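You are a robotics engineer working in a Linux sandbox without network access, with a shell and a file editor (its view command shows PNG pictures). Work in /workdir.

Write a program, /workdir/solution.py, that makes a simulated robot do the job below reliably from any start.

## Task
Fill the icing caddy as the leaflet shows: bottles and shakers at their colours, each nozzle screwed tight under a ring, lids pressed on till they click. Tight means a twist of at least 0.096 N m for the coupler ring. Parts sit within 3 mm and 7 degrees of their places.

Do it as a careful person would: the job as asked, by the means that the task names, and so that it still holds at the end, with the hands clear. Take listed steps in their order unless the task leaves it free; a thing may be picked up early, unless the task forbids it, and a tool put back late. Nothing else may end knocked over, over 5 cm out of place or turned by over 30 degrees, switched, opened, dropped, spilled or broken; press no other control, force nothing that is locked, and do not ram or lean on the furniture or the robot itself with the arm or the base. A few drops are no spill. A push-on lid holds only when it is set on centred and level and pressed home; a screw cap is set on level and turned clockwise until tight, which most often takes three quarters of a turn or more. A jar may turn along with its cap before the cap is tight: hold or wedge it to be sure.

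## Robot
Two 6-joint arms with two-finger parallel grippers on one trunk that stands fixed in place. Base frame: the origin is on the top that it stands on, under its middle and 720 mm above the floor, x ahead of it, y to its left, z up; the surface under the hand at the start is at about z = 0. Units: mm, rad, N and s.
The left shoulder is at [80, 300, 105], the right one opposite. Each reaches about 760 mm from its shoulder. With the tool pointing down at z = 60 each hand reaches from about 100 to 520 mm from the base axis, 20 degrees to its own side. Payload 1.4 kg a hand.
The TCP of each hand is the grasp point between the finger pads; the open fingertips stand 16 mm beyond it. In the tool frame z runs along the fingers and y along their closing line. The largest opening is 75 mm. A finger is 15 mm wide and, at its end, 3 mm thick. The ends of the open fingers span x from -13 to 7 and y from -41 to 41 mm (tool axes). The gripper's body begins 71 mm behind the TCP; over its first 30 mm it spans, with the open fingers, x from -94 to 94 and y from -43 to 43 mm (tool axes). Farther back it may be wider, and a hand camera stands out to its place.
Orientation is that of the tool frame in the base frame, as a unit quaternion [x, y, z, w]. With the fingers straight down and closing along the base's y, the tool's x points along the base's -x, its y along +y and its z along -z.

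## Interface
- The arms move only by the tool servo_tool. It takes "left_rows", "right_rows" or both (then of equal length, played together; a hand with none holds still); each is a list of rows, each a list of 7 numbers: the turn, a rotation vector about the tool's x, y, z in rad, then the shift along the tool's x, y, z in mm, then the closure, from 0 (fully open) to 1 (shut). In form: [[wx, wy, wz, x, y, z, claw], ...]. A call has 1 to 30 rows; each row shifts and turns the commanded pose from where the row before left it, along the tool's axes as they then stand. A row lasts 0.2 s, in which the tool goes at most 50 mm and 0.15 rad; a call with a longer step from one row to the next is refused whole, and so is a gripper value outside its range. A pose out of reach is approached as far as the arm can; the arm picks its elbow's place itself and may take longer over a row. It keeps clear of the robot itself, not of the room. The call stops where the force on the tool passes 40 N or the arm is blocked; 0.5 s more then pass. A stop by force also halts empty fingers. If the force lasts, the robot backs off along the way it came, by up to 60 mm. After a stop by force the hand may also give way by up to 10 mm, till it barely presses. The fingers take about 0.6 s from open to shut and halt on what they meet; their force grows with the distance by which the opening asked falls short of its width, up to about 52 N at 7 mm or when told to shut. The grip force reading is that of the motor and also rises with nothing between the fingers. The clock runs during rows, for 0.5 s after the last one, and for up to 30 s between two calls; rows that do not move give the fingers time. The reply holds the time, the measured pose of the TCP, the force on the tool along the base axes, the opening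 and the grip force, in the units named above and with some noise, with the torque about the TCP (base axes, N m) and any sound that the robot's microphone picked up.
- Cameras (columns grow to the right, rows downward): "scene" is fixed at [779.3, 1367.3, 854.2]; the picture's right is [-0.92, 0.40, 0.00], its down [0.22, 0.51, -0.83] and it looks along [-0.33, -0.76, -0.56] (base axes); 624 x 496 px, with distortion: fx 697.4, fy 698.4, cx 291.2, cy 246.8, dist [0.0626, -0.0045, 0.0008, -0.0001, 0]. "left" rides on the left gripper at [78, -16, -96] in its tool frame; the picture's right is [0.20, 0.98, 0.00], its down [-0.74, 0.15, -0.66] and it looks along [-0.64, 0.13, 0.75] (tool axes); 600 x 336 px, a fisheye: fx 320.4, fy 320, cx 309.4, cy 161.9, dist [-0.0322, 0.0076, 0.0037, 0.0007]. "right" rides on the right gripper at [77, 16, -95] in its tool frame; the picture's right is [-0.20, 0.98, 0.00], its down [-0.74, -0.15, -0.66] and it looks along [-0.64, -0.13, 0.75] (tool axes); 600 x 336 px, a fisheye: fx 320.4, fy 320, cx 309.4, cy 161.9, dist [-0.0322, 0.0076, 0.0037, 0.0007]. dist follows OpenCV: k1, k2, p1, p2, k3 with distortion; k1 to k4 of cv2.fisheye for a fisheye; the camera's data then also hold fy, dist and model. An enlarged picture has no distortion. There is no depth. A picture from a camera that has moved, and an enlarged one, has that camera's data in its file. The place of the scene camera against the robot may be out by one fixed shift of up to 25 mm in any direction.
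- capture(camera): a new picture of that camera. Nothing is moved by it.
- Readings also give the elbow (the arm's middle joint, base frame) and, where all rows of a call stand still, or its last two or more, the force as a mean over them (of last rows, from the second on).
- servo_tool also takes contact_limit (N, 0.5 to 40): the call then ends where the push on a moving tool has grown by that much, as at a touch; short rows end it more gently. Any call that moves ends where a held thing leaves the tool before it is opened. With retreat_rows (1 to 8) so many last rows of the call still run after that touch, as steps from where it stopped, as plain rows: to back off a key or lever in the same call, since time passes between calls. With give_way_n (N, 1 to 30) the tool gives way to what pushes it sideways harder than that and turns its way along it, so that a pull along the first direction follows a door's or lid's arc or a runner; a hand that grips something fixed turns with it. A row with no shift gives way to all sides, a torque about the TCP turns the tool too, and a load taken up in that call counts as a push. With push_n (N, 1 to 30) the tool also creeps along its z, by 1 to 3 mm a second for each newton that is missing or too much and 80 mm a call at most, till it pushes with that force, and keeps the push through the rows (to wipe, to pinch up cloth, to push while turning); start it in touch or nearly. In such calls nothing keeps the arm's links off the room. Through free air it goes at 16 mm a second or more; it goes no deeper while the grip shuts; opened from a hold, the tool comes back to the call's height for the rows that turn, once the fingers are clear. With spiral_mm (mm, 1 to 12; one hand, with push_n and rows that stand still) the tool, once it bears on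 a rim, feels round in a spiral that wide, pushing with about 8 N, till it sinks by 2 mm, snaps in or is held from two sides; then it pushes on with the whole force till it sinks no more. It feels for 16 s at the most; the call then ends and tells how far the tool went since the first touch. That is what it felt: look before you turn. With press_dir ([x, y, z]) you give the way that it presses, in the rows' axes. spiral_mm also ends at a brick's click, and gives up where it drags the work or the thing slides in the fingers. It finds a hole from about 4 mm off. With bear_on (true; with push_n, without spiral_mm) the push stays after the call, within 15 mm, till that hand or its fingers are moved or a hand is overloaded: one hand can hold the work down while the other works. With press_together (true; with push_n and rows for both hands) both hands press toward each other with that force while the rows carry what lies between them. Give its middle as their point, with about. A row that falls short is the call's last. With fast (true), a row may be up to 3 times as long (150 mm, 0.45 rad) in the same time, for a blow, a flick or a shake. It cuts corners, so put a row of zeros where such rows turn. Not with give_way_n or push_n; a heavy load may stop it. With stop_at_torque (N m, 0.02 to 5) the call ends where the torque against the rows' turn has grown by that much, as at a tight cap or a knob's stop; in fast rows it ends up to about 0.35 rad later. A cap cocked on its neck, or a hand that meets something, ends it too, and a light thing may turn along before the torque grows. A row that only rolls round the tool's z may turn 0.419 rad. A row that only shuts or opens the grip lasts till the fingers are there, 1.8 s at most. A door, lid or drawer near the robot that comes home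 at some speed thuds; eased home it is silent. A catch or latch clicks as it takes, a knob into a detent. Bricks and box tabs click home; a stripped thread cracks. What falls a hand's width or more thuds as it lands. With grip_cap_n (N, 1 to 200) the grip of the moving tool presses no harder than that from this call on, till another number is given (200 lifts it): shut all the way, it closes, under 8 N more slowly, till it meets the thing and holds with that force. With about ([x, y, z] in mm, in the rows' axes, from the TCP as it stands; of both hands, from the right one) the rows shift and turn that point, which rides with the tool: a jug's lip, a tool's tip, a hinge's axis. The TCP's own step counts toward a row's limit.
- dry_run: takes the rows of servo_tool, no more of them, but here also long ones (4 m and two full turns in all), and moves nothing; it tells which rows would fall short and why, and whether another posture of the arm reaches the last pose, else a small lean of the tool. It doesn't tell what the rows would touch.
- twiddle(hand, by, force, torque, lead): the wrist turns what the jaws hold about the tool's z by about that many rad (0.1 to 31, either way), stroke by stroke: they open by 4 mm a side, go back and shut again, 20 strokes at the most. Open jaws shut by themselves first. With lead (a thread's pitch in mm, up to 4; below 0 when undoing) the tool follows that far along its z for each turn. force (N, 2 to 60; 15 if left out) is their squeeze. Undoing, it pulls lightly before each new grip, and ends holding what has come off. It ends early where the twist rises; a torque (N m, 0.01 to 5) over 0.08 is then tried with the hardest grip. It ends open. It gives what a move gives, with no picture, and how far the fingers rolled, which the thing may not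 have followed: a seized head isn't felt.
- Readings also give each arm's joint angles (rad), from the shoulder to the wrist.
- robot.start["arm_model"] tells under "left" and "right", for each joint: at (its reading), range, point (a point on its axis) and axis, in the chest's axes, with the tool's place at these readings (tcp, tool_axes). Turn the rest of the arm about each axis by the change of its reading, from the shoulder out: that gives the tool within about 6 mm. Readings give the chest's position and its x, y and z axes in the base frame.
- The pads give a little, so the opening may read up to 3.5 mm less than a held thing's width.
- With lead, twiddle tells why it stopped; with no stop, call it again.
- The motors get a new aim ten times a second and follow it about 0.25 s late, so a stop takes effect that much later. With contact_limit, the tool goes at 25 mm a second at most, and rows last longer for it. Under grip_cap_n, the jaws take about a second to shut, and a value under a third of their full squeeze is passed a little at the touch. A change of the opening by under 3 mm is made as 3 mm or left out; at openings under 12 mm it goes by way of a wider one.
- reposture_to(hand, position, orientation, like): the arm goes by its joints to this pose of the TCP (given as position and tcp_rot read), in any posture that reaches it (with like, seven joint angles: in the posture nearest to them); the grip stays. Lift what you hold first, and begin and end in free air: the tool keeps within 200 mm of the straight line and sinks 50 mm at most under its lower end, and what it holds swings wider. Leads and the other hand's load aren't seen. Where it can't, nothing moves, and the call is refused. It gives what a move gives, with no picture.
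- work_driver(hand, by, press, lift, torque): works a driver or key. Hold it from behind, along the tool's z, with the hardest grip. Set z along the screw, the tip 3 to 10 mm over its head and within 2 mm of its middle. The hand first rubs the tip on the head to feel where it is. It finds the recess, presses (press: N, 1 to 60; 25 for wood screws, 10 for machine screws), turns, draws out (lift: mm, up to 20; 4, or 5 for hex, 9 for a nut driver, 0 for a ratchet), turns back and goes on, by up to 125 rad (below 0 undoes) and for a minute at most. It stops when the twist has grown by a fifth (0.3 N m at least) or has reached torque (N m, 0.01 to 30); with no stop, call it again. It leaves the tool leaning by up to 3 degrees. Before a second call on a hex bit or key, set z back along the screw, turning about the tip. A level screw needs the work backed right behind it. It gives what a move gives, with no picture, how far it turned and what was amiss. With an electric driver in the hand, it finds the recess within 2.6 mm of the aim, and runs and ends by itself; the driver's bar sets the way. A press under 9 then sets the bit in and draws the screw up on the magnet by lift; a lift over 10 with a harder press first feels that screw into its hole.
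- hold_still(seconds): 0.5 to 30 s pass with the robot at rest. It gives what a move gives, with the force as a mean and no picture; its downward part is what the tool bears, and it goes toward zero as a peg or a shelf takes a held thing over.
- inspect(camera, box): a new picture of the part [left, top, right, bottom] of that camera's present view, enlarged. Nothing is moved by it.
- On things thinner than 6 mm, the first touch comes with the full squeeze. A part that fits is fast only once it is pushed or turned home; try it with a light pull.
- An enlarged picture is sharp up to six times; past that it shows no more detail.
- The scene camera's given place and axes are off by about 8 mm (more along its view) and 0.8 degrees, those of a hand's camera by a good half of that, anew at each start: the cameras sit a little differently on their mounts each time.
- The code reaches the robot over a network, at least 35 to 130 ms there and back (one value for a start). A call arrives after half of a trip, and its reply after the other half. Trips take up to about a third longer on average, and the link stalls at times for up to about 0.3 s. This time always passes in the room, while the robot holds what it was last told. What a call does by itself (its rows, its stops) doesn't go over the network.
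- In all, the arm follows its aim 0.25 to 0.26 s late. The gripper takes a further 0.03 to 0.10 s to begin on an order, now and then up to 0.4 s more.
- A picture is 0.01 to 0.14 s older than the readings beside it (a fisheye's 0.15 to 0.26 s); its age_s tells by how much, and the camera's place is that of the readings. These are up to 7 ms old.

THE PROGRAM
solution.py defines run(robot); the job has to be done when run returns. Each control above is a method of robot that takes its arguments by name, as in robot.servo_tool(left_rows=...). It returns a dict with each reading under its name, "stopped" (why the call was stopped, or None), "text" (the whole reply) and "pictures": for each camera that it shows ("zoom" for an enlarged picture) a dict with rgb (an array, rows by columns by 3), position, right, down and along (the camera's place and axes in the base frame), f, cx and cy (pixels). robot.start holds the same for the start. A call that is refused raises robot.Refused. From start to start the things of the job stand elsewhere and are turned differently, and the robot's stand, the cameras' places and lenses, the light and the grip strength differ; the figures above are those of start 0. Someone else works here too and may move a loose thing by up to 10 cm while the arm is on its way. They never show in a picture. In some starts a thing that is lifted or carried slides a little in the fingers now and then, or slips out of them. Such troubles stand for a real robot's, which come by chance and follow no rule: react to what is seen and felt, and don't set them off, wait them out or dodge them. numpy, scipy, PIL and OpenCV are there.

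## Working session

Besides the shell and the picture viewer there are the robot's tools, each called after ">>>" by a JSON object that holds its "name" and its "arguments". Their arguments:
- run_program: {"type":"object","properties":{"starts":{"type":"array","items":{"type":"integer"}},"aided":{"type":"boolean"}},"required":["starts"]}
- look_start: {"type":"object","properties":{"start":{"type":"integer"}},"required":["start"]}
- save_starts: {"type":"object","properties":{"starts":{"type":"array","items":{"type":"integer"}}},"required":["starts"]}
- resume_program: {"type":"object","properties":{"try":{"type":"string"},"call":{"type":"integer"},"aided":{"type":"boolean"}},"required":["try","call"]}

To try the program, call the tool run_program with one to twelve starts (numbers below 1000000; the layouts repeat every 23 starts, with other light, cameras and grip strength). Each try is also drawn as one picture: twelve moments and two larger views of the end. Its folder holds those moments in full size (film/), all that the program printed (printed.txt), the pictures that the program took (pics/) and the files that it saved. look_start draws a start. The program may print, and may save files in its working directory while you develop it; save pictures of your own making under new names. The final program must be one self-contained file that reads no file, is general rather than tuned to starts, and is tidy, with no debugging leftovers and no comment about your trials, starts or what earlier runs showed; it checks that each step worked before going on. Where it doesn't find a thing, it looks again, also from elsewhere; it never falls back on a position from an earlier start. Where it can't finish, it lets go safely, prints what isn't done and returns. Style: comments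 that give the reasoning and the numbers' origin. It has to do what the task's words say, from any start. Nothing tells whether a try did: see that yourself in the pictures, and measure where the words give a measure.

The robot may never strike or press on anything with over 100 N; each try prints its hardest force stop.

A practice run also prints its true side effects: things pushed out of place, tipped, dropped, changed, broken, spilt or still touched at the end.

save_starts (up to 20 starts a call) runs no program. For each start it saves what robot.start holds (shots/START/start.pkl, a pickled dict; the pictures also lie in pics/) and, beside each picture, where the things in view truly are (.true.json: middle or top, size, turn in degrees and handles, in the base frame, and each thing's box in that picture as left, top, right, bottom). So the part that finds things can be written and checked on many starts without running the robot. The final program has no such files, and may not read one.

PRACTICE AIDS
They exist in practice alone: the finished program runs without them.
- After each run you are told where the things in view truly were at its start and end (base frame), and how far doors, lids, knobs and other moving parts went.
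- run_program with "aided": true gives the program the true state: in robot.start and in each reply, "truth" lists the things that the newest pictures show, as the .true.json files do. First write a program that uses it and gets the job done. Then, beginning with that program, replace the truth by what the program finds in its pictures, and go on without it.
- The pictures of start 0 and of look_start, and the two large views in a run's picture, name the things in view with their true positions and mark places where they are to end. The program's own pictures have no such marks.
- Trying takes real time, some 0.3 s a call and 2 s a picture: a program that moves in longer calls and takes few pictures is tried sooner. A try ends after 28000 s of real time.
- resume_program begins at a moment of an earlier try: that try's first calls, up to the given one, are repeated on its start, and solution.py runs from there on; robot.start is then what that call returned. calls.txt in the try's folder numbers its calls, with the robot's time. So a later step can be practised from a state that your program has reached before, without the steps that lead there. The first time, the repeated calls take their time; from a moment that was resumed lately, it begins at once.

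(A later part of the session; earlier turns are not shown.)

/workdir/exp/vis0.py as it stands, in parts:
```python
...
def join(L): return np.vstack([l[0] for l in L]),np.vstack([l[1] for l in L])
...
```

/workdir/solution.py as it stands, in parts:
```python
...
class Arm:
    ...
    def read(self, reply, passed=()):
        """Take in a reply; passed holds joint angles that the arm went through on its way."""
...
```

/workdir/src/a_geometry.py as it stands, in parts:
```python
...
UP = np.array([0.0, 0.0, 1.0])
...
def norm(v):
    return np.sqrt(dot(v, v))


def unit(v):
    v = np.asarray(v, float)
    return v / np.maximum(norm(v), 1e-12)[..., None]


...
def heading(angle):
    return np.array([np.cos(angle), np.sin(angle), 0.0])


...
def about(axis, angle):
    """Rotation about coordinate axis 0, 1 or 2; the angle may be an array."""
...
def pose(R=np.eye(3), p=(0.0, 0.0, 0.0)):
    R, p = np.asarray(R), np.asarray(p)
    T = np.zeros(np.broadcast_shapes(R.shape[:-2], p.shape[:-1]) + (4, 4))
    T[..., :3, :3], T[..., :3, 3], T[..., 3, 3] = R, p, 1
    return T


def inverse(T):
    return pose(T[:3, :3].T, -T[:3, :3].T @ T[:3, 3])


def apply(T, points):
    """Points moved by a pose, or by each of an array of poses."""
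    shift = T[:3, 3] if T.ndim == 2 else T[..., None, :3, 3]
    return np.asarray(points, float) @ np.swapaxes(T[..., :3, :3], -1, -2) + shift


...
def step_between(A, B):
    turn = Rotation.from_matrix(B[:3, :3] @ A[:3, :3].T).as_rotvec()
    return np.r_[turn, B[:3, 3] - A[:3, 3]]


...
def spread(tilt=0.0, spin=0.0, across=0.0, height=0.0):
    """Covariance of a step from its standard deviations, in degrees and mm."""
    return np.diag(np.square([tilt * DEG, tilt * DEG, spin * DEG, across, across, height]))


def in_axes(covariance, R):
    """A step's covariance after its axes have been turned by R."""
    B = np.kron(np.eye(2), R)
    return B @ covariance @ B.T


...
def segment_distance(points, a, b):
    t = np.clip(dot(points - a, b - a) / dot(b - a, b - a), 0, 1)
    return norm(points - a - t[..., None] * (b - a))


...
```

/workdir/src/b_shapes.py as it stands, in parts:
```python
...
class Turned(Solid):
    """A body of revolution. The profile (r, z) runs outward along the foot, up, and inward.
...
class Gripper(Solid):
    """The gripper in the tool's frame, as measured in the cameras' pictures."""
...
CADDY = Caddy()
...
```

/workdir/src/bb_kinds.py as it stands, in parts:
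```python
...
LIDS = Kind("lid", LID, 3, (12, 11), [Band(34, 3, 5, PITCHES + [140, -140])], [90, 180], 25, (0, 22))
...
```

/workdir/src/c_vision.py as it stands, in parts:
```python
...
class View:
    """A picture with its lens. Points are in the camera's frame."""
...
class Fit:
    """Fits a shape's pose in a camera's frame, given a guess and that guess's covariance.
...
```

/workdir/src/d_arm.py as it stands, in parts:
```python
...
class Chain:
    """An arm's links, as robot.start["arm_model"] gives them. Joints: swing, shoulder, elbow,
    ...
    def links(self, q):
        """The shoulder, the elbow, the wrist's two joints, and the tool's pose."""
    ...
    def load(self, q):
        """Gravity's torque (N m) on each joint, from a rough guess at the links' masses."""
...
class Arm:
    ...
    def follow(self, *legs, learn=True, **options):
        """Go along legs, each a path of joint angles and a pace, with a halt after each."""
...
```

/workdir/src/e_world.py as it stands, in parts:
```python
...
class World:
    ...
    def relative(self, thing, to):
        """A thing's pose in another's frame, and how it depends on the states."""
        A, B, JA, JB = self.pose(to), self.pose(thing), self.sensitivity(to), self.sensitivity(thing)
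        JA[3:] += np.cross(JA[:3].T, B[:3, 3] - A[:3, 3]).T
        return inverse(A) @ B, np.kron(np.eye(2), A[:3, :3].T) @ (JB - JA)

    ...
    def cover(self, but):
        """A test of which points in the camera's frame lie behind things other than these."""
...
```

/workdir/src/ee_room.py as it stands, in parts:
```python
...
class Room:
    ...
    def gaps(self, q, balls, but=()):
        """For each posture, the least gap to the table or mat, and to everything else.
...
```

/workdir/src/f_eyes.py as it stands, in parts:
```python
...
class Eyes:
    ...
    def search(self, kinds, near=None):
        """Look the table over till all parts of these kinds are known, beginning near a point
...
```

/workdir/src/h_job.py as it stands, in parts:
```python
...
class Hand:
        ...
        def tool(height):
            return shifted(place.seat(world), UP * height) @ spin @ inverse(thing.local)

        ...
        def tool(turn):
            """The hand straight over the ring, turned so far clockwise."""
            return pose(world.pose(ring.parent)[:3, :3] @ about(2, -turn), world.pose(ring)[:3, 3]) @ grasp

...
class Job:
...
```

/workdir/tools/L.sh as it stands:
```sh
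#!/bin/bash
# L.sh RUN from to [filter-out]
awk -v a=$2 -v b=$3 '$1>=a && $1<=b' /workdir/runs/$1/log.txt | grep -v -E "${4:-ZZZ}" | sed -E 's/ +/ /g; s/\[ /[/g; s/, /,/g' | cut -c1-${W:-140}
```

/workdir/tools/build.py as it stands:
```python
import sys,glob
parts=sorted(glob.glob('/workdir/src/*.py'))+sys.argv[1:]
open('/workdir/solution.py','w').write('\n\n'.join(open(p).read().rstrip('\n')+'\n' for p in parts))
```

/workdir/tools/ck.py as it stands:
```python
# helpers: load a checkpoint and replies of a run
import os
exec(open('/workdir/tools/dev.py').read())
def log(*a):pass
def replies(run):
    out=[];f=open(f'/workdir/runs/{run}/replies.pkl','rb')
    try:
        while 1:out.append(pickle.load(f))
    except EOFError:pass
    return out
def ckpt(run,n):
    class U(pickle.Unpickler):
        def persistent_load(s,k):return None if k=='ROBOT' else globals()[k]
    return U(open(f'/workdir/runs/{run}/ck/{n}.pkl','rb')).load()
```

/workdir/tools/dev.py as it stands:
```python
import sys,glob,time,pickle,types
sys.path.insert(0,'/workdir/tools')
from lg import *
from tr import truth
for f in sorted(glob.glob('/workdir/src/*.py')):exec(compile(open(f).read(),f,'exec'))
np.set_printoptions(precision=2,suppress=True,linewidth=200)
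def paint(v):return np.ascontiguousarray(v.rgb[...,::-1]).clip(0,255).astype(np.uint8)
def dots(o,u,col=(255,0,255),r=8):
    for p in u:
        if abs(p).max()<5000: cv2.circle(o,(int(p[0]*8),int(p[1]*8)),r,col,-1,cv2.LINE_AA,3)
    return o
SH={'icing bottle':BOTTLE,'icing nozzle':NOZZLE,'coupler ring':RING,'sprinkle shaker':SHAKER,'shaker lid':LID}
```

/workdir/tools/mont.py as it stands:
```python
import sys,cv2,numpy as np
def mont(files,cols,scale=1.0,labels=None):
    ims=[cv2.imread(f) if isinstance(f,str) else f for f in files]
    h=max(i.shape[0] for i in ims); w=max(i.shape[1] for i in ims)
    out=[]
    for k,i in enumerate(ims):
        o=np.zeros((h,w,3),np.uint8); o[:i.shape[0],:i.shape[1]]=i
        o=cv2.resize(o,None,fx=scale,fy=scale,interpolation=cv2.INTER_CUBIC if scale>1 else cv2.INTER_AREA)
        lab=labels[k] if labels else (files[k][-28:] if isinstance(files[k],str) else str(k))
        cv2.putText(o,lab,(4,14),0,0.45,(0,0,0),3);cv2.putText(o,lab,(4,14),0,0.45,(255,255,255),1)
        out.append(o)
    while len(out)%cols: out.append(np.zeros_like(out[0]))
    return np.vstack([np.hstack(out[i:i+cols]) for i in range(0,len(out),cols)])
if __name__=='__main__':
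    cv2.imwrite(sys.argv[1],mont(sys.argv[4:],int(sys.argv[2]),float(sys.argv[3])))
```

```bash
cd /workdir && grep -E "^[0-9]+ (stroke|ring|reply|rolled|placed|caddy|pushed|TROUBLE)" runs/023_start3/log.txt | awk '$1>=495' | sed -E 's/ +/ /g; s/\[ /[/g; s/, /,/g; s/\(left hand\): the torque grew by the amount asked//' | cut -c1-190 | head -75; python3 - <<'E'
import pickle
f=open('/workdir/runs/023_start3/replies.pkl','rb');R=[]
try:
    while 1:R.append(pickle.load(f))
except EOFError:pass
print([r[2]['stopped'] for r in R[1:] if r[2].get('stopped')][:2])
E
```

```text
495 reply t 643.2 F [1.2,-0.3,3.4] M [0.05,-0.03,-0.05] open 32.3 gf 32.8 stopped in row 4 ; the commanded pose is now the measured one stopped in row 4 (left hand): the torque grew by the a
495 rolled 0.07 19.36
500 ring [-1.1 -0.1 69.4] [-0. -0. 0. -1.7 1.4 2.8]
505 reply t 652.5 F [1.4,-0.3,4.0] M [0.01,-0.02,-0.01] open 32.6 gf 33.1 stopped in row 3 ; the commanded pose is now the measured one stopped in row 3 (left hand): the torque grew by the a
505 rolled 0.04 19.66
509 placed [None,True] rot [-1.7 -3.6 0. ] xyz [-1.6 -1. 0.9]
531 pushed rot [0. -0.1 -0.2] xyz [0.6 0.5 -1.3]
533 stroke -0.87 3.23 4.1
536 ring [0.1 -0.2 75.2] [0. -0. -0. 0.7 0.2 0.6]
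540 reply t 709.2 F [2.3,-0.6,1.9] M [0.01,0.03,0.02] open 32.0 gf 32.5 
540 rolled 4.09 4.09
545 ring [-0.1 -0.2 73.7] [0. 0. 0. -1.4 -1.1 1.1]
549 reply t 731.1 F [1.0,-0.3,1.9] M [-0.01,0.03,0.04] open 32.3 gf 32.5 
549 rolled 4.1 8.19
554 ring [-0.3 -0.3 72.7] [-0. -0. -0. -1.1 0.2 0.8]
558 reply t 753.3 F [1.8,-0.3,0.2] M [0.01,0.01,0.02] open 32.6 gf 32.0 
558 rolled 4.1 12.29
563 ring [-0.4 -0.6 71.4] [-0. -0. 0. 0.1 -1.4 1. ]
567 reply t 776.0 F [1.3,-0.5,0.3] M [0.04,0.06,0.01] open 32.6 gf 31.7 
567 rolled 4.11 16.4
572 ring [-0.6 -0.6 70.2] [0. 0. -0. -0.9 -0.2 -0.2]
575 reply t 795.1 F [-0.3,0.5,-0.6] M [0.03,0.01,0.0] open 32.6 gf 31.8 stopped in row 25 ; the commanded pose is now the measured one stopped in row 25 (left hand): the torque grew by the a
575 rolled 2.45 18.85
580 ring [-0.7 -0.5 69.7] [-0. -0. -0. -1. 1.2 0.5]
583 reply t 806.1 F [0.5,-0.9,3.0] M [0.02,-0.03,-0.05] open 32.0 gf 32.6 stopped in row 3 ; the commanded pose is now the measured one stopped in row 3 (left hand): the torque grew by the a
583 rolled 0.03 19.15
587 placed [None,True] rot [-0.1 0.2 0. ] xyz [-1.3 -0. 1.2]
603 pushed rot [-0.2 -0.4 -0. ] xyz [-0.4 0.7 -0.2]
605 stroke 4.01 8.12 4.1
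608 ring [0.2 -0.2 75.6] [-0. -0. -0. 1.3 1.5 0. ]
614 reply t 854.3 F [1.3,-1.1,1.0] M [-0.06,0.01,0.03] open 32.6 gf 31.7 
614 rolled 4.09 4.09
619 ring [0. -0. 74.] [-0. -0. 0. 0.2 0.2 0.7]
623 reply t 876.8 F [2.1,-0.9,1.5] M [0.03,0.04,0.05] open 32.6 gf 31.4 
623 rolled 4.11 8.19
628 ring [-0.4 0. 73. ] [-0. -0. -0. -1.3 -1.2 1. ]
632 reply t 899.2 F [2.3,-1.6,0.5] M [-0.06,0.07,0.03] open 32.3 gf 32.3 
632 rolled 4.08 12.27
637 ring [-0.3 -0.3 72. ] [-0. 0. -0. 0.9 -0.2 -1.1]
641 reply t 922.3 F [2.4,-1.1,0.1] M [-0.02,0.03,0.03] open 32.0 gf 33.9 
641 rolled 4.09 16.36
646 ring [-0.2 -0.3 71. ] [-0. -0. -0. -1.4 -1.2 0.7]
649 reply t 945.0 F [0.8,0.5,0.3] M [-0.03,-0.06,0.08] open 32.3 gf 32.4 stopped in row 26 ; the commanded pose is now the measured one stopped in row 26 (left hand): the torque grew by the 
649 rolled 2.5 18.86
654 ring [-0.2 -0.4 70.1] [-0. -0. -0. -1. 0.1 2.1]
657 reply t 956.0 F [1.0,-1.1,2.6] M [0.06,0.0,0.01] open 32.6 gf 32.9 stopped in row 3 ; the commanded pose is now the measured one stopped in row 3 (left hand): the torque grew by the amou
657 rolled 0.05 19.16
661 placed [True,True] rot [-0.3 -0.8 -0. ] xyz [0.1 -0.4 1.3]
677 pushed rot [-0.1 -0.1 -0.1] xyz [0.5 -0.2 -1.3]
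679 stroke -2.09 2.01 4.1
682 ring [-0. -0.2 75.7] [0. 0. -0. 0.3 0.8 -1.7]
686 reply t 998.1 F [1.7,-1.4,0.2] M [-0.04,0.05,0.02] open 32.0 gf 32.7 
686 rolled 4.09 4.09
691 ring [-0. -0.2 73.9] [0. 0. 0. 0.1 0.1 0.1]
695 reply t 1020.3 F [1.2,-0.1,0.7] M [0.04,0.06,0.04] open 32.3 gf 32.6 
695 rolled 4.11 8.2
700 ring [0.3 0. 72.7] [0. 0. 0. 0.1 0.4 -1.2]
704 reply t 1042.1 F [0.9,-0.9,0.5] M [0.06,-0.01,0.04] open 32.6 gf 32.3 
704 rolled 4.1 12.31
709 ring [0.1 -0.1 71.4] [0. 0. 0. 0.5 1.3 -0.1]
713 reply t 1064.7 F [0.7,-1.3,0.4] M [0.07,-0.03,0.04] open 32.6 gf 28.1 
713 rolled 4.1 16.4
718 ring [0.2 0.4 69.7] [0. -0. -0. 0.7 -0.4 -0.2]
721 reply t 1083.4 F [-0.1,2.0,1.5] M [0.04,-0.01,-0.04] open 32.3 gf 30.8 stopped in row 26 ; the commanded pose is now the measured one stopped in row 26 (left hand): the torque grew by th
721 rolled 2.48 18.88
726 ring [0.2 0. 69. ] [0. -0. -0. -1.8 -0.8 0.9]
729 reply t 1094.6 F [0.1,-0.6,2.8] M [0.0,0.01,-0.05] open 32.3 gf 34.4 stopped in row 4 ; the commanded pose is now the measured one stopped in row 4 (left hand): the torque grew by the am
729 rolled 0.05 19.18
733 placed [True,True] rot [0.2 0.7 -0. ] xyz [0. -0.2 0.5]
735 caddy [369.6 144. 6. ] -134.84563632825737
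['stopped in row 4 (left hand): the torque grew by the amount asked; the commanded pose is now the measured one', 'stopped in row 3 (left hand): the torque grew by the amount asked; the commanded pose is now the measured one']
```

```bash
cd /workdir && W=150 tools/L.sh 022_start7 541 572 "guess|route"; ls runs/022_start7/fits | awk -F_ '$1>=552 && $1<=575' | tr '\n' ' '
```

```text
541 fit shaker 0.72 0.09 rot [-0.1 0. 0. ] xyz [0.5 0.1 -0.1]
541 fit lid 0.78 1.00 rot [-0.7 -0.1 0.1] xyz [0.5 0.1 -1.3]
541 placed [None,True] rot [0.6 0.1 -0.1] xyz [-0.1 -0.3 1.5]
541 CHECKPOINT 541
541 PLAN lid of the purple shaker 2.8 at [349. -727.4 6. ] lean 0 w 34 q [-0.97,1.06,0.63,1.22,0.01,-0.07] tilt 14 halt None
542 move [-2. -2. -43. 16. 3. -1.] t 1189.0 F [-1.3,3.5,0.0] M [-0.02,0.0,-0.04] open 46.2 gf 0.0 
543 fit lid 0.87 0.83 rot [0.4 -0.3 0.3] xyz [-0.2 -4.1 -1.7]
544 move [-2. -4. 2. -0. 1. -5.] t 1190.8 F [0.7,-0.1,-0.3] M [0.01,0.04,-0.06] open 46.2 gf 0.0 
545 move [3. 9. -15. 18. 1. -1.] t 1192.1 F [1.5,-3.9,1.8] M [0.09,0.03,0.03] open 46.2 gf 0.1 
546 fit lid 0.84 1.00 rot [-0.4 0.1 0. ] xyz [0.8 2.3 -0.8]
546 pickmiss rot [0.5 0.4 0.1] xyz [-1.5 0.1 -2.7]
547 move [-2. -1. 13. -16. -1. 2.] t 1194.2 F [2.2,-3.0,1.2] M [0.0,0.03,0.02] open 46.2 gf 0.1 
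548 fit lid 0.84 1.00 rot [0.1 0.1 -0.2] xyz [0.5 -0.3 -1.2]
548 pickmiss rot [-0.3 -0.2 -0.2] xyz [1.3 -2.8 -2.4]
549 move [-2. 2. -15. 9. -2. -2.] t 1196.3 F [1.4,-2.3,0.6] M [0.03,-0.03,0.04] open 46.2 gf 0.0 
550 fit lid 0.85 1.00 rot [-0.1 0.1 -0.1] xyz [0.3 0.5 0.3]
550 pickmiss rot [-0.2 -0.3 0.1] xyz [1.1 -1.9 2.8]
551 move [-1. 2. 7. -2. 1. -1.] t 1198.3 F [1.3,-2.6,2.1] M [0.04,0.02,0.02] open 46.2 gf 0.0 
552 grip t 1199.7 F [1.7,-2.6,0.5] M [0.04,0.0,0.01] open 33.5 gf 24.7 
553 move [-0. -2. -14. 2. -1. 0.] t 1201.1 F [-2.7,3.7,-1.5] M [-0.03,0.01,0.03] open 33.5 gf 24.8 
554 fit lid 0.86 0.91 rot [-0. 0.1 -0.1] xyz [0.1 -0.4 -1.2]
555 move [3. 6. 12. -4. 2. 6.] t 1204.8 F [0.4,-1.5,0.4] M [0.06,0.0,0.06] open 33.5 gf 24.6 
556 fit lid 0.77 0.91 rot [0. 0.1 0. ] xyz [0.1 0. -0.6]
556 fit shaker 0.65 0.31 rot [-0.2 -0.2 -0.3] xyz [0.7 2.5 1.9]
557 move [0. -6. 8. -8. -4. -4.] t 1207.0 F [0.4,-0.2,0.6] M [0.02,0.01,0.02] open 33.5 gf 24.1 
558 fit lid 0.77 0.91 rot [-0.1 0. -0. ] xyz [0. 0. -0.5]
558 fit shaker 0.71 0.40 rot [-0.2 -0. -0.1] xyz [-0.5 -1.1 -0.6]
558 hover rot [-0.2 -0.6 0.2] xyz [1.8 -0.8 12.1]
559 move [-0. -6. 4. -6. -2. 2.] t 1209.2 F [-0.4,-0.1,0.9] M [0.02,0.01,0.03] open 33.5 gf 24.5 
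560 fit lid 0.77 0.91 rot [0.1 0. 0. ] xyz [-0. -0. -0.2]
560 fit shaker 0.70 0.38 rot [-0.1 -0.1 -0.1] xyz [-0.2 -0.4 -0. ]
560 hover rot [-0.1 -0.5 -0.1] xyz [1.3 -0.5 12.2]
561 move [-2. 0. 2. -3. 0. -2.] t 1211.3 F [-0.6,-0.4,0.0] M [0.05,0.04,0.07] open 33.5 gf 24.8 
562 fit lid 0.74 0.91 rot [0.1 0. 0. ] xyz [0. -0. -0.1]
562 fit shaker 0.69 0.31 rot [0.2 -0. -0.1] xyz [0.3 -0.1 -0.1]
562 hover rot [-0.1 -0. -0.1] xyz [0. -1.1 10.6]
563 move [-3. -6. -28. 29. -8. 0.] t 1213.5 F [-0.7,-1.0,11.7] M [0.14,0.06,0.06] open 33.5 gf 24.3 
564 fit lid 0.18 0.91 rot [1.1 -0.2 -0.2] xyz [0.2 0.9 0.2]
564 fit lid 0.18 0.91 rot [1.1 -0.2 -0.2] xyz [0.2 0.9 0.2]
565 fit lid 0.74 0.92 rot [9.8 -1.4 -1.6] xyz [-0.2 -0.2 -1.5]
565 pushed rot [6.2 7.1 0.2] xyz [1.9 -0.7 4.7]
566 move [1. 2. -9. 8. 5. 0.] t 1216.2 F [0.9,-1.7,0.4] M [0.02,-0.01,0.0] open 33.5 gf 24.2 
567 fit lid 0.70 0.92 rot [-0. 0.1 -0.1] xyz [0. -0.1 -0.4]
567 fit shaker 0.64 0.50 rot [-0.2 -0. -0.1] xyz [0.4 1. 1.5]
568 move [-2. 2. 1. 3. 3. -2.] t 1218.3 F [-0.6,-0.5,1.1] M [0.04,0.02,0.06] open 33.5 gf 24.7 
569 fit lid 0.74 0.92 rot [0. 0. -0.1] xyz [0.1 0.1 -0.2]
569 fit shaker 0.67 0.36 rot [-0. -0. -0.1] xyz [-0. 0.1 0.3]
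569 hover rot [-0.1 0.3 0. ] xyz [-0.5 -0.9 10.6]
570 move [1. -6. -30. 21. -2. 6.] t 1220.5 F [-1.7,-0.4,11.7] M [0.12,0.06,0.04] open 33.5 gf 25.0 
571 fit lid 0.14 0.92 rot [0.2 -0.1 -0.1] xyz [0.1 0.6 -0.3]
571 fit lid 0.14 0.92 rot [0.2 -0.1 -0.1] xyz [0.1 0.6 -0.3]
572 fit lid 0.63 0.93 rot [9.9 -1.5 -1.6] xyz [-0.2 -0.2 -1.4]
572 pushed rot [5.9 6.6 -0.2] xyz [3.8 -2.7 5.9]
554_lid_155.jpg 556_lid_156.jpg 556_shaker_157.jpg 558_lid_158.jpg 558_shaker_159.jpg 560_lid_160.jpg 560_shaker_161.jpg 562_lid_162.jpg 562_shaker_163.jpg 564_lid_164.jpg 564_lid_165.jpg 565_lid_166.jpg 567_lid_167.jpg 567_shaker_168.jpg 569_lid_169.jpg 569_shaker_170.jpg 571_lid_171.jpg 571_lid_172.jpg 572_lid_173.jpg 574_lid_174.jpg 574_shaker_175.jpg 
```

```bash
cd /workdir/runs/022_start7/fits && python3 ../../../tools/mont.py /workdir/v/a.png 3 0.75 556_shaker_157.jpg 562_shaker_163.jpg 562_lid_162.jpg 565_lid_166.jpg 569_shaker_170.jpg 572_lid_173.jpg
```

```text
(no output)
```

View /workdir/v/a.png

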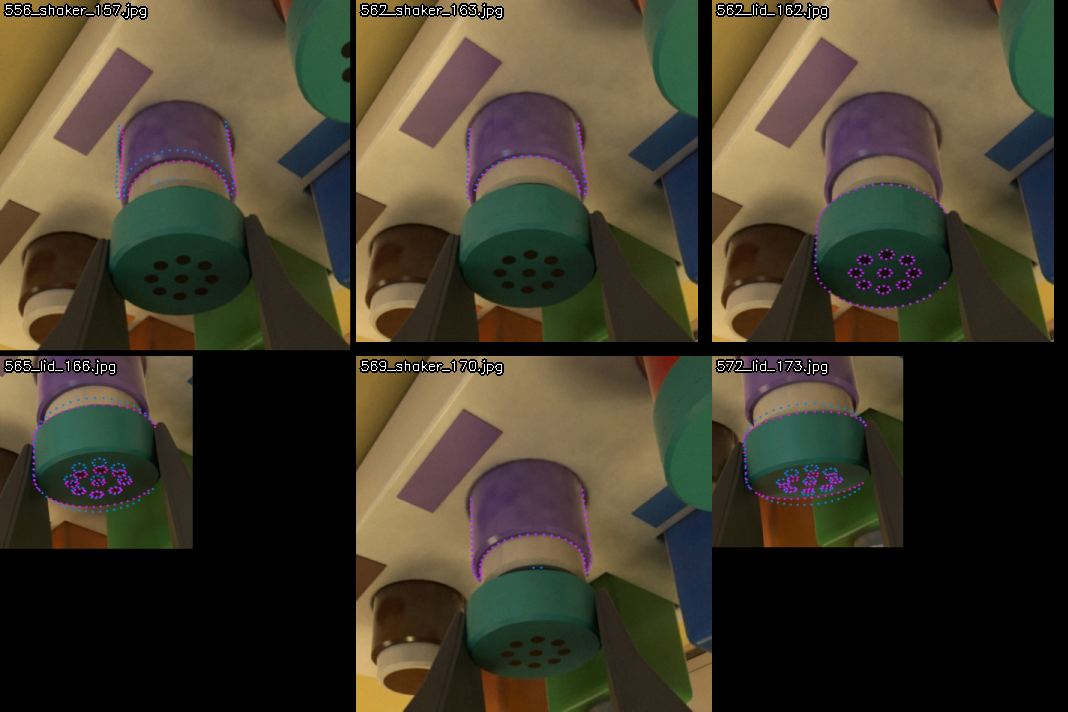

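```bash
cd /workdir && ls runs/022_start7/pics | sed -n 1,14p | tr '\n' ' '; cat runs/022_start7/pics/001_zoom.json 2>/dev/null | head -c 400; ls runs/023_start3/pics | sed -n 1,10p | tr '\n' ' '; ls runs/023_start3/pics | wc -l; grep -c inspect runs/023_start3/calls.txt; grep -c inspect runs/022_start7/calls.txt; ls runs/022_start7/pics | grep -c zoom.png; python3 - <<'E'
import json
for t in json.load(open('/workdir/shots/3/pics/000_scene.true.json'))['things']:print(t['name'],t['size'],t['yaw'],t['tilt'],t['foot_top_z'])
E
```

```text
000_left.json 000_left.png 000_right.json 000_right.png 000_scene.json 000_scene.png 002_zoom.json 002_zoom.png 005_zoom.json 005_zoom.png 007_zoom.json 007_zoom.png 010_zoom.json 010_zoom.png 344_zoom.json 344_zoom.png 346_zoom.json 346_zoom.png 349_zoom.json 349_zoom.png 353_zoom.json 353_zoom.png 355_zoom.json 355_zoom.png 256
268
270
270
sprinkle shaker [32.0, 32.0, 52.0] -113.0 0 [6.0, 58.0]
icing bottle [40.0, 40.0, 86.0] -70.0 0 [6.0, 92.0]
icing nozzle [24.0, 22.0, 32.0] 116.0 0 [6.0, 38.0]
icing bottle [40.0, 40.0, 86.0] -135.0 0 [6.0, 92.0]
icing nozzle [24.0, 22.0, 32.0] -51.0 0 [6.0, 38.0]
icing bottle [40.0, 40.0, 86.0] -126.0 0 [6.0, 92.0]
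icing nozzle [24.0, 22.0, 32.0] 112.0 0 [6.0, 38.0]
icing bottle [40.0, 40.0, 86.0] -58.0 0 [6.0, 92.0]
icing nozzle [24.0, 22.0, 32.0] -137.0 21 [0.0, 38.0]
sprinkle shaker [32.0, 32.0, 52.0] 64.0 0 [0.0, 52.0]
sprinkle shaker [32.0, 32.0, 52.0] -136.0 90 [-3.0, 35.0]
coupler ring [34.0, 34.0, 15.0] -135.0 0 [6.0, 21.0]
coupler ring [34.0, 34.0, 15.0] 34.0 0 [6.0, 21.0]
coupler ring [34.0, 34.0, 15.0] -175.0 0 [0.0, 15.0]
coupler ring [34.0, 34.0, 15.0] -135.0 0 [6.0, 21.0]
shaker lid [34.0, 34.0, 13.0] -135.0 0 [6.0, 19.0]
```

```bash
cd /workdir && cat > tools/replay.py <<'E'
"""replay.py RUN [RESUMEDFROM N]: rerun a try offline on its recorded replies; dumps (call, picture file, world, things) of each look to /tmp/rp/RUN.pkl"""
import sys,pickle,glob,os,io,cv2,numpy as np
run=sys.argv[1];base=f'/workdir/runs/{run}'
R=[];f=open(base+'/replies.pkl','rb')
try:
    while 1:R.append(pickle.load(f))
except EOFError:pass
files=sorted(glob.glob(base+'/pics/*_zoom.png'),key=lambda p:int(os.path.basename(p).split('_')[0]))
class End(BaseException):pass
class Fake:
    start=R[0];Refused=type('Refused',(Exception,),{});i=0;k=0;file=None
    def __getattr__(s,name):
        def call(**kw):
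            s.i+=1
            if s.i>=len(R) or R[s.i][0]!=name:print('end at',s.i,len(R));raise End
            rep=R[s.i][2]
            if name=='inspect':
                s.file=files[s.k];s.k+=1;rep['pictures']['zoom']['rgb']=cv2.imread(s.file)[...,::-1].copy();s.pic={k:v for k,v in rep['pictures']['zoom'].items() if k!='rgb'}
            return rep
        return call
os.makedirs('/tmp/rp/'+run,exist_ok=True);os.chdir('/tmp/rp/'+run)
if len(sys.argv)>2:open('/workdir/exp/resume.txt','w').write(' '.join(sys.argv[2:4]))
G={'__name__':'<run_path>'};exec(compile(open(base+'/solution.py').read(),'sol','exec'),G)
fake=Fake();out=open(f'/tmp/rp/{run}.pkl','wb');G['snap']=lambda*a:0;G['checkpoint']=lambda*a:0
look=G['Eyes'].look
def spy(self,*things,**kw):
    res=look(self,*things,**kw);names=G['_names']()
    class P(pickle.Pickler):
        def persistent_id(s,o):return 'ROBOT' if isinstance(o,G['Rec']) else names.get(id(o)) if getattr(o,'__module__','').startswith('<') else None
    b=io.BytesIO();P(b).dump((self.world,things));pickle.dump((G['NCALL'][0],fake.file,fake.pic,res,b.getvalue()),out);out.flush();return res
G['Eyes'].look=spy
try:G['run'](fake)
except End:pass
E
export OPENBLAS_NUM_THREADS=1; (timeout 500 python3 tools/replay.py 022_start7 | tail -n 2; timeout 200 python3 tools/replay.py 023_start3 022_start3 305 | tail -n 2) & (timeout 300 python3 tools/replay.py 022_start8 | tail -n 2;  timeout 280 python3 tools/replay.py 022_start3 | tail -n 2); wait; ls -la /tmp/rp/*.pkl
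```

```text
no lid is to be found
undone ['lid of the purple shaker', 'lid of the brown shaker'] cpu 34
a ring is no longer where it was
end at 4 431
no lid is to be found
undone ['lid of the brown shaker'] cpu 39
the place of the lid of the brown shaker is not to be seen
undone ['ring of the pink bottle', 'ring of the blue bottle', 'ring of the green bottle', 'ring of the orange bottle'] cpu 60
-rw-r--r-- 1 agent agent 78789480 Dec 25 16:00 /tmp/rp/022_start3.pkl
-rw-r--r-- 1 agent agent 39916629 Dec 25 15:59 /tmp/rp/022_start7.pkl
-rw-r--r-- 1 agent agent 44281841 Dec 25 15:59 /tmp/rp/022_start8.pkl
-rw-r--r-- 1 agent agent   194716 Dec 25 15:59 /tmp/rp/023_start3.pkl
```

```bash
cd /workdir && cat > tools/looks.py <<'E'
exec(open('/workdir/tools/ck.py').read())
import io
def looks(run):
    f=open(f'/tmp/rp/{run}.pkl','rb')
    class U(pickle.Unpickler):
        def persistent_load(s,k):return None if k=='ROBOT' else globals()[k]
    while 1:
        try:n,file,pic,res,b=pickle.load(f)
        except EOFError:return
        W,things=U(io.BytesIO(b)).load()
        def view(W=W,things=things,file=file,pic=pic):
            p=dict(pic,rgb=cv2.imread(file)[...,::-1].copy());pts=np.vstack([apply(W.pose(t),t.shape.skin) for t in things if t.kind])
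            return View(p,5*norm(pts-p['position']).mean()/p['f'])
        yield n,W,things,res,view
def free_fit(W,v,t,sd=2.5):
    g,_=W.relative(t,W.camera);R=W.pose(W.camera)[:3,:3]
    return Fit(v,t.shape,g,in_axes(spread(0.3,1.5,sd,sd),R.T),W.cover([t]),3)
E
cat > exp/q1.py <<'E'
exec(open('/workdir/tools/looks.py').read())
rows={}
for run in ('022_start7','022_start8','022_start3'):
  for n,W,things,res,view in looks(run):
    if run[-1]=='3' and 340<n<880:continue
    t=things[-1]
    if len(things)==2 and t.parent is things[0] and not W.held:
        v=view();cam=W.pose(W.camera);out=[]
        d=unit((W.pose(t)[:3,3]-cam[:3,3])*[1,1,0]);B=np.array([d,np.cross(UP,d),UP])
        chain=[t,t.parent]+([t.parent.parent] if t.parent.parent else [])
        fits=[free_fit(W,v,a) for a in chain];P=[cam@f.pose for f in fits]
        s='%s %4d %-7s'%(run[-1],n,t.kind.name)
        for k in range(len(chain)-1):
            rel=inverse(P[k+1])@P[k];nom=np.zeros(3)
            if chain[k+1] is W.caddy:
                c=np.vstack([CADDY.squares,CADDY.rounds]);nom=c[norm(c-rel[:3,3]).argmin()]*[1,1,0]
            s+=' | %.2f/%.2f %.2f/%.2f %s'%(fits[k].score,fits[k].shown,fits[k+1].score,fits[k+1].shown,(B@P[k+1][:3,:3]@(rel[:3,3]-nom)).round(1))
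        rows.setdefault(t.kind.name,[]).append(s)
for k in rows:print('\n'.join(rows[k][:14]))
E
export OPENBLAS_NUM_THREADS=1; timeout 500 python3 exp/q1.py | sed -E 's/ +/ /g; s/\[ /[/g'
```

```text
7 90 bottle | 0.68/0.84 0.67/0.17 [-0.1 -0.4 5.4]
7 110 bottle | 0.74/0.85 0.64/0.21 [-0.3 0.7 5.2]
7 136 bottle | 0.75/0.85 0.54/0.15 [0.1 -0.5 3.9]
7 158 bottle | 0.73/0.87 0.63/0.11 [0.1 -0.3 4.2]
8 122 bottle | 0.80/0.89 0.74/0.15 [-0.4 -0. 5.5]
8 167 bottle | 0.78/0.82 0.58/0.18 [0.4 -0. 3.8]
8 208 bottle | 0.78/0.88 0.71/0.16 [-0.7 -0.1 5.5]
8 251 bottle | 0.78/0.91 0.52/0.15 [-1.7 -0.4 7.4]
3 89 bottle | 0.79/0.89 0.77/0.16 [-0.3 -0.4 5.6]
3 129 bottle | 0.79/0.89 0.76/0.20 [0.6 -0.8 4.9]
3 172 bottle | 0.79/0.88 0.61/0.16 [-1.6 -0.6 7. ]
3 215 bottle | 0.81/0.89 0.73/0.14 [-0.5 -0. 5.5]
7 178 nozzle | 0.56/1.00 0.68/0.41 [-0.2 0.2 78.5] | 0.68/0.41 0.55/0.16 [0.1 -0.4 5.5]
7 200 nozzle | 0.68/1.00 0.82/0.45 [0. 0.3 79.1] | 0.82/0.45 0.66/0.15 [-0.3 0.6 4.7]
7 224 nozzle | 0.70/1.00 0.72/0.43 [-0.7 0.3 79.4] | 0.72/0.43 0.50/0.16 [0.2 -0.2 4.8]
7 290 nozzle | 0.68/1.00 0.76/0.44 [-0.4 -0. 79.1] | 0.76/0.44 0.56/0.10 [-0.3 -0.1 5. ]
8 271 nozzle | 0.71/1.00 0.74/0.42 [-1.1 -0.1 79.7] | 0.74/0.42 0.56/0.10 [-0. -0.1 5.5]
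8 295 nozzle | 0.72/1.00 0.79/0.39 [-0.5 0.2 79.1] | 0.79/0.39 0.62/0.18 [-1.4 -0.7 7.3]
8 330 nozzle | 0.71/1.00 0.81/0.39 [-1.1 0.2 79.5] | 0.81/0.39 0.69/0.15 [0.1 -0.7 5.3]
8 348 nozzle | 0.73/1.00 0.82/0.41 [-0.5 0.2 79.2] | 0.82/0.41 0.66/0.16 [-0.2 0.1 5. ]
3 235 nozzle | 0.76/1.00 0.74/0.45 [-0.6 -0. 79.8] | 0.74/0.45 0.70/0.11 [-0.1 -0.3 5.2]
3 257 nozzle | 0.76/1.00 0.83/0.40 [-0.2 0.6 79.4] | 0.83/0.40 0.70/0.20 [-0.4 0.1 5.1]
3 284 nozzle | 0.82/1.00 0.87/0.42 [-0.8 0.4 79.5] | 0.87/0.42 0.70/0.14 [0.2 -1.1 5.5]
3 305 nozzle | 0.72/1.00 0.89/0.31 [-1. -0.3 79.9] | 0.89/0.31 0.68/0.18 [-0.4 -0.3 6.3]
7 314 ring | 0.54/0.63 0.75/0.20 [0.3 -0. 69.2] | 0.75/0.20 0.53/0.19 [0.7 -0.3 5.7]
7 324 ring | 0.51/0.62 0.64/0.20 [0.4 0.2 68.7] | 0.64/0.20 0.70/0.15 [0.2 0.6 5.3]
7 329 ring | 0.57/0.62 0.74/0.18 [0.1 0.6 68. ] | 0.74/0.18 0.63/0.17 [0.7 -0.1 6.2]
7 332 ring | 0.50/0.65 0.69/0.19 [0.2 0.1 69. ] | 0.69/0.19 0.63/0.17 [0.2 0.2 5.7]
7 356 ring | 0.47/0.65 0.65/0.18 [-1.8 -0.2 71. ] | 0.65/0.18 0.61/0.16 [1.7 -0.1 4.7]
7 361 ring | 0.51/0.63 0.80/0.26 [0.8 0.2 69.4] | 0.80/0.26 0.70/0.15 [1.2 0.1 4.6]
7 366 ring | 0.56/0.63 0.85/0.20 [-0.6 0.6 70.6] | 0.85/0.20 0.54/0.16 [1.4 -0.6 3.7]
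7 369 ring | 0.51/0.66 0.85/0.14 [-0.6 0.9 71.4] | 0.85/0.14 0.59/0.15 [1.1 -1. 2.8]
7 391 ring | 0.58/0.65 0.68/0.19 [0.1 -0.1 71. ] | 0.68/0.19 0.56/0.17 [0.2 0. 5.1]
7 396 ring | 0.56/0.63 0.57/0.20 [0.4 0.1 69.3] | 0.57/0.20 0.71/0.17 [-0. -0.5 5.1]
7 401 ring | 0.51/0.65 0.70/0.17 [0.2 0.1 68.9] | 0.70/0.17 0.58/0.18 [0.1 -0.1 5.7]
7 404 ring | 0.55/0.65 0.72/0.18 [-0.2 0.1 69.6] | 0.72/0.18 0.57/0.15 [0.3 -0.2 5.2]
7 426 ring | 0.53/0.66 0.78/0.27 [0.2 0.1 74.2] | 0.78/0.27 0.81/0.14 [-0. -0.2 5. ]
7 431 ring | 0.53/0.58 0.77/0.29 [0.2 0.1 74. ] | 0.77/0.29 0.81/0.14 [0.2 -0.4 5. ]
7 468 shaker | 0.61/0.78 0.57/0.32 [-0.7 -0.4 5.7]
7 493 shaker | 0.62/0.78 0.54/0.25 [-1. -0.1 5.8]
7 513 shaker | 0.61/0.79 0.64/0.24 [-0.5 0.4 6. ]
8 566 shaker | 0.67/0.78 0.61/0.27 [-0.6 0.4 6.4]
8 590 shaker | 0.71/0.84 0.63/0.24 [0.1 -0.1 5.2]
8 626 shaker | 0.65/0.79 0.60/0.28 [0.2 -0.3 5.9]
3 901 shaker | 0.70/0.78 0.63/0.28 [-0.8 0. 6.1]
3 962 shaker | 0.71/0.78 0.62/0.32 [-0.5 0.2 5.6]
3 1048 shaker | 0.71/0.76 0.62/0.28 [-0.4 -0. 5.3]
7 541 lid | 0.78/1.00 0.61/0.16 [2.2 -0.5 46.4] | 0.61/0.16 0.64/0.18 [-3.8 0.8 6.1]
8 648 lid | 0.81/1.00 0.60/0.07 [-1. 0. 47.5] | 0.60/0.07 0.66/0.15 [-0.7 0.5 5. ]
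8 683 lid | 0.70/0.30 0.32/0.08 [-1. 2. 46.4] | 0.32/0.08 0.67/0.12 [0.1 -1.7 5.6]
3 1076 lid | 0.87/1.00 0.00/0.00 [-0.4 0.1 46.7] | 0.00/0.00 0.67/0.16 [-1.7 -0.2 5.8]
3 1121 lid | 0.83/1.00 0.58/0.18 [2.4 0.6 45.6] | 0.58/0.18 0.69/0.17 [-4.2 -0.3 6.2]
3 1207 lid | 0.80/1.00 0.00/0.00 [-0.6 0.1 46.9] | 0.00/0.00 0.70/0.18 [-1.5 0.1 5.9]
```

```bash
cd /workdir && cat > exp/q2.py <<'E'
exec(open('/workdir/tools/looks.py').read())
D={'lid':[],'nozzle':[]}
for run in ('022_start7','022_start8','022_start3'):
  for n,W,things,res,view in looks(run):
    t=things[-1]
    if len(things)==2 and t.parent is things[0] and not W.held and t.kind.name in D and n!=683:
        v=view();ref=W.caddy if t.kind is LIDS else t.parent;D[t.kind.name].append((W,t,v,free_fit(W,v,ref)))
def test(name,shape):
    o=[]
    for W,t,v,rf in D[name]:
        t.shape=shape;cam=W.pose(W.camera);f=free_fit(W,v,t);d=unit((W.pose(t)[:3,3]-cam[:3,3])*[1,1,0]);B=np.array([d,np.cross(UP,d),UP])
        rel=inverse(rf.pose)@f.pose;nom=CADDY.rounds[norm(CADDY.rounds-rel[:3,3]).argmin()]*[1,1,0] if name=='lid' else 0
        o.append([f.score,*(B@(cam@rf.pose)[:3,:3]@(rel[:3,3]-nom))])
    return np.mean(o,0),np.std(o,0)
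for r,c,h,hr in ((17,1.4,7.1,1.65),(17.25,1.4,7.1,1.65),(17.25,1.4,7.2,1.65),(17.25,1.6,7.25,1.7),(17.25,1.1,7.25,1.7),(17.4,1.4,7.3,1.7)):
    print(r,c,h,hr,*test('lid',Turned([(0,0),(r,0),(r,13-c),(r-c,13),(0,13)],creases=[1],marks=[(hr,UP*13+h*(k>0)*heading(k*np.pi/4)) for k in range(9)])))
for s in (1,1.007,1.014):
    print(s,*test('nozzle',Turned([(0,0),(11.77*s,0),(11.77*s,1.7),(9.68*s,1.7),(9.68*s,11),(3.6*s,32),(0,32)],creases=[1,2,3,5],marks=[(2.3*s,(0,0,32))])))
E
export OPENBLAS_NUM_THREADS=1; timeout 500 python3 exp/q2.py
```

```text
17 1.4 7.1 1.65 [ 0.82 -1.84  0.25 52.45] [0.03 0.21 0.18 0.31]
17.25 1.4 7.1 1.65 [ 0.78 -0.85  0.24 50.91] [0.03 0.25 0.18 0.26]
17.25 1.4 7.2 1.65 [ 0.82 -0.77  0.25 50.79] [0.03 0.27 0.18 0.25]
17.25 1.6 7.25 1.7 [ 0.8  -0.82  0.25 50.93] [0.03 0.25 0.18 0.3 ]
17.25 1.1 7.25 1.7 [ 0.8  -0.5   0.25 50.27] [0.03 0.3  0.18 0.23]
17.4 1.4 7.3 1.7 [ 0.81 -0.04  0.25 49.66] [0.03 0.32 0.18 0.23]
1 [ 0.71 -0.59  0.16 79.35] [0.06 0.35 0.22 0.38]
1.007 [ 0.71 -0.17  0.16 78.65] [0.06 0.35 0.22 0.39]
1.014 [ 0.71  0.24  0.16 77.96] [0.06 0.35 0.22 0.4 ]
```

```bash
cd /workdir && cat > exp/dr.py <<'E'
def run(robot):
    j=J[0]=Job(robot);arm=j.arm;c=arm.chain;rng=np.random.default_rng(int(abs(robot.start['left_position'][0])*10));out=[]
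    j.room.unknown=0
    arm.follow(([[arm.q[0],-0.15,1.5,1.4,0,0]],1))
    balls=j.pilot.balls(40)
    for q1 in (-1.0,0.0,1.0):
        arm.follow(([[q1,-0.25,2.1,1.2,0,0]],1));n=0
        while n<130:
            q=rng.uniform([q1-.6,-1.2,2.0,0.0,-0.9,-1.9],[q1+.6,0.2,3.0,1.5,0.9,1.9]);T=c.tool(q)
            if not(5<T[2,3]<160 and T[2,2]<-0.3):continue
            b,s=j.room.gaps(q[None],balls)
            if not(b[0]>0 and -15<s[0]<60):continue
            st=step_between(arm.command,T);B=arm.command[:3,:3].T;n+=1
            try:r=robot.dry_run(**{arm.side+'_rows':[[*(B@st[:3]),*(B@st[3:]),0.45]]})['text']
            except robot.Refused as e:r='REF '+str(e)
            out.append((q,r))
    pickle.dump((arm.side,out),open('dry.pkl','wb'));print(out[0][1][:300])
E
python3 tools/build.py exp/devlog.py exp/dr.py
```

```text
(no output)
```

>>> {"name": "run_program", "arguments": {"starts": [0,7]}}

```text
start 0: the program ran to its end; ended at 44 s after 394 calls; force stops 0; side effects: none; picture: runs/024_start0/film.png
truly, at the start (base frame, mm): sprinkle shaker middle [423.0, 673.0, 26.0], turned 99.0 degrees; icing bottle middle [587.0, 429.0, 49.0], turned -18.0 degrees; icing nozzle middle [267.0, 379.0, 16.0], turned 74.0 degrees; icing bottle middle [658.0, 339.0, 49.0], turned -135.0 degrees; icing nozzle middle [160.0, 235.0, 16.0], turned 90.0 degrees; icing bottle middle [634.0, 520.0, 49.0], turned 33.0 degrees; icing nozzle middle [270.0, 233.0, 22.0], turned 160.0 degrees; icing bottle middle [718.0, 400.0, 49.0], turned -135.0 degrees; icing nozzle middle [194.0, 252.0, 8.0], turned -135.0 degrees; sprinkle shaker middle [556.0, 485.0, 32.0], turned 55.0 degrees; sprinkle shaker middle [411.0, 409.0, 32.0], turned -151.0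 degrees; coupler ring middle [209.0, 53.0, 14.0], turned -135.0 degrees; coupler ring middle [159.0, 4.0, 14.0], turned -135.0 degrees; coupler ring middle [139.0, 110.0, 14.0], turned 178.0 degrees; coupler ring middle [97.0, 43.0, 14.0], turned -42.0 degrees; shaker lid middle [258.0, 4.0, 13.0], turned -135.0 degrees
truly, at the end (base frame, mm): sprinkle shaker middle [423.0, 673.0, 26.0], turned 99.0 degrees; icing bottle middle [587.0, 429.0, 49.0], turned -18.0 degrees; icing nozzle middle [267.0, 379.0, 16.0], turned 74.0 degrees; icing bottle middle [658.0, 339.0, 49.0], turned -135.0 degrees; icing nozzle middle [160.0, 235.0, 16.0], turned 90.0 degrees; icing bottle middle [634.0, 520.0, 49.0], turned 33.0 degrees; icing nozzle middle [270.0, 233.0, 22.0], turned 160.0 degrees; icing bottle middle [718.0, 400.0, 49.0], turned -135.0 degrees; icing nozzle middle [194.0, 252.0, 8.0], turned -135.0 degrees; sprinkle shaker middle [556.0, 485.0, 32.0], turned 55.0 degrees; sprinkle shaker middle [411.0, 409.0, 32.0], turned -151.0 degrees; coupler ring middle [209.0, 53.0, 14.0], turned -135.0 degrees; coupler ring middle [159.0, 4.0, 14.0], turned -135.0 degrees; coupler ring middle [139.0, 110.0, 14.0], turned 178.0 degrees; coupler ring middle [97.0, 43.0, 14.0], turned -42.0 degrees; shaker lid middle [258.0, 4.0, 13.0], turned -135.0 degrees
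every row is in reach

start 7: the program ran to its end; ended at 36 s after 394 calls; force stops 0; side effects: none; picture: runs/024_start7/film.png
truly, at the start (base frame, mm): sprinkle shaker middle [205.0, -30.0, 32.0], turned -90.0 degrees; icing bottle middle [309.0, -145.0, 49.0], turned -118.0 degrees; icing nozzle middle [135.0, -316.0, 16.0], turned -64.0 degrees; icing bottle middle [399.0, -129.0, 49.0], turned 28.0 degrees; icing nozzle middle [61.0, -470.0, 16.0], turned 156.0 degrees; icing bottle middle [264.0, -69.0, 49.0], turned 49.0 degrees; icing nozzle middle [152.0, -528.0, 22.0], turned 54.0 degrees; icing bottle middle [375.0, -60.0, 49.0], turned -90.0 degrees; icing nozzle middle [108.0, -622.0, 16.0], turned 180.0 degrees; sprinkle shaker middle [168.0, -83.0, 32.0], turned -142.0 degrees; sprinkle shaker middle [201.0, -261.0, 32.0], turned -109.0 degrees; coupler ring middle [260.0, -665.0, 14.0], turned -90.0 degrees; coupler ring middle [260.0, -735.0, 14.0], turned -90.0 degrees; coupler ring middle [178.0, -594.0, 14.0], turned -77.0 degrees; coupler ring middle [210.0, -760.0, 14.0], turned 1.0 degrees; shaker lid middle [330.0, -665.0, 13.0], turned -90.0 degrees
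truly, at the end (base frame, mm): sprinkle shaker middle [205.0, -30.0, 32.0], turned -90.0 degrees; icing bottle middle [309.0, -145.0, 49.0], turned -118.0 degrees; icing nozzle middle [135.0, -316.0, 16.0], turned -64.0 degrees; icing bottle middle [399.0, -129.0, 49.0], turned 28.0 degrees; icing nozzle middle [61.0, -470.0, 16.0], turned 156.0 degrees; icing bottle middle [264.0, -69.0, 49.0], turned 49.0 degrees; icing nozzle middle [152.0, -528.0, 22.0], turned 54.0 degrees; icing bottle middle [375.0, -60.0, 49.0], turned -90.0 degrees; icing nozzle middle [108.0, -622.0, 16.0], turned 180.0 degrees; sprinkle shaker middle [168.0, -83.0, 32.0], turned -142.0 degrees; sprinkle shaker middle [201.0, -261.0, 32.0], turned -109.0 degrees; coupler ring middle [260.0, -665.0, 14.0], turned -90.0 degrees; coupler ring middle [260.0, -735.0, 14.0], turned -90.0 degrees; coupler ring middle [178.0, -594.0, 14.0], turned -77.0 degrees; coupler ring middle [210.0, -760.0, 14.0], turned 1.0 degrees; shaker lid middle [330.0, -665.0, 13.0], turned -90.0 degrees
right hand would fall short: row 1 (row 1: the arm would meet the robot's body; short by 19.0 mm and 0.489 rad; another posture of the arm reaches the last pose)
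```

```bash
cd /workdir && cat > exp/q3.py <<'E'
exec(open('/workdir/tools/ck.py').read())
import re,collections
rows=[]
for run in ('024_start0','024_start7'):
    side,out=pickle.load(open(f'runs/{run}/dry.pkl','rb'));c=Chain(side);print(collections.Counter(re.sub(r'[\d.]+','N',r)[:110] for q,r in out).most_common(6))
    for q,r in out:
        sh,el,pi,ya,T=c.links(q);bad='body' in r
        if bad or 'every row' in r:
            motor=np.cross(unit(ya-pi),about(2,q[0])[:,1]);b=Gripper(41).balls(np.array([78,-16,-96.]));hand=apply(T,b[:,:3])
            m=re.search(r'short by ([\d.]+) mm',r)
            col=lambda p:segment_distance(p,c.base-UP*105,c.base+UP*10)
            rows.append([side=='left',bad,float(m[1]) if m else 0,(col(hand)-b[:,3]).min(),(segment_distance(hand,sh,el)-b[:,3]).min(),col(ya),col(pi),col(T[:3,3]),segment_distance(ya,sh,el),(segment_distance(hand,UP*-40,UP*100)-b[:,3]).min(),*q])
A=np.array(rows,float);pickle.dump(A,open('/tmp/dry.pkl','wb'))
names='hand-col hand-upper yaw-col pitch-col tcp-col yaw-upper hand-mast q1 q2 q3 q4 q5 q6'.split()
bad=A[:,1]>0;print(bad.sum(),len(A))
for i,n in enumerate(names):print(n,'bad',np.percentile(A[bad,3+i],[0,10,50,90,100]),'ok',np.percentile(A[~bad,3+i],[0,2,10,50,100]))
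E
export OPENBLAS_NUM_THREADS=1; timeout 100 python3 exp/q3.py
```

```text
[('every row is in reach', 230), ("left hand would fall short: row N (row N: the arm would meet the robot's body; short by N mm and N rad; no cle", 148), ("left hand would fall short: row N (row N: the arm would meet the robot's body; short by N mm and N rad; anothe", 12)]
[('every row is in reach', 236), ("right hand would fall short: row N (row N: the arm would meet the robot's body; short by N mm and N rad; no cl", 144), ("right hand would fall short: row N (row N: the arm would meet the robot's body; short by N mm and N rad; anoth", 10)]
314 780
hand-col bad [ 20.81  41.03  59.56  89.57 272.74] ok [ 17.38  53.94  72.37 101.84 294.57]
hand-upper bad [  2.09  25.89  48.65  77.27 246.54] ok [ 13.68  29.37  53.7   84.62 269.93]
yaw-col bad [ 80.4  104.38 148.89 200.53 297.32] ok [ 91.76 104.7  126.88 183.61 345.54]
pitch-col bad [109.16 145.57 196.5  256.31 299.02] ok [ 95.28 108.32 131.53 222.64 337.37]
tcp-col bad [ 56.66  94.01 146.22 205.05 351.02] ok [ 60.68 111.29 131.1  187.54 421.5 ]
yaw-upper bad [ 63.49  96.32 140.57 177.16 264.13] ok [ 78.56  94.2  114.63 169.28 293.61]
hand-mast bad [  0.17 125.83 269.08 364.22 455.8 ] ok [ 39.25  54.93 101.14 291.34 441.95]
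q1 bad [-1.58 -1.34  0.01  1.22  1.59] ok [-1.59 -1.56 -1.21  0.12  1.59]
q2 bad [-1.2  -1.13 -0.7  -0.09  0.15] ok [-1.2  -1.18 -1.06 -0.64  0.19]
q3 bad [2.2  2.38 2.59 2.81 2.97] ok [2.01 2.08 2.2  2.5  3.  ]
q4 bad [0.02 0.61 1.14 1.4  1.49] ok [0.   0.05 0.24 0.99 1.5 ]
q5 bad [-0.9  -0.73  0.02  0.75  0.88] ok [-0.9  -0.84 -0.74  0.03  0.89]
q6 bad [-1.84 -1.33  0.12  1.58  1.9 ] ok [-1.9  -1.88 -1.51 -0.08  1.9 ]
```

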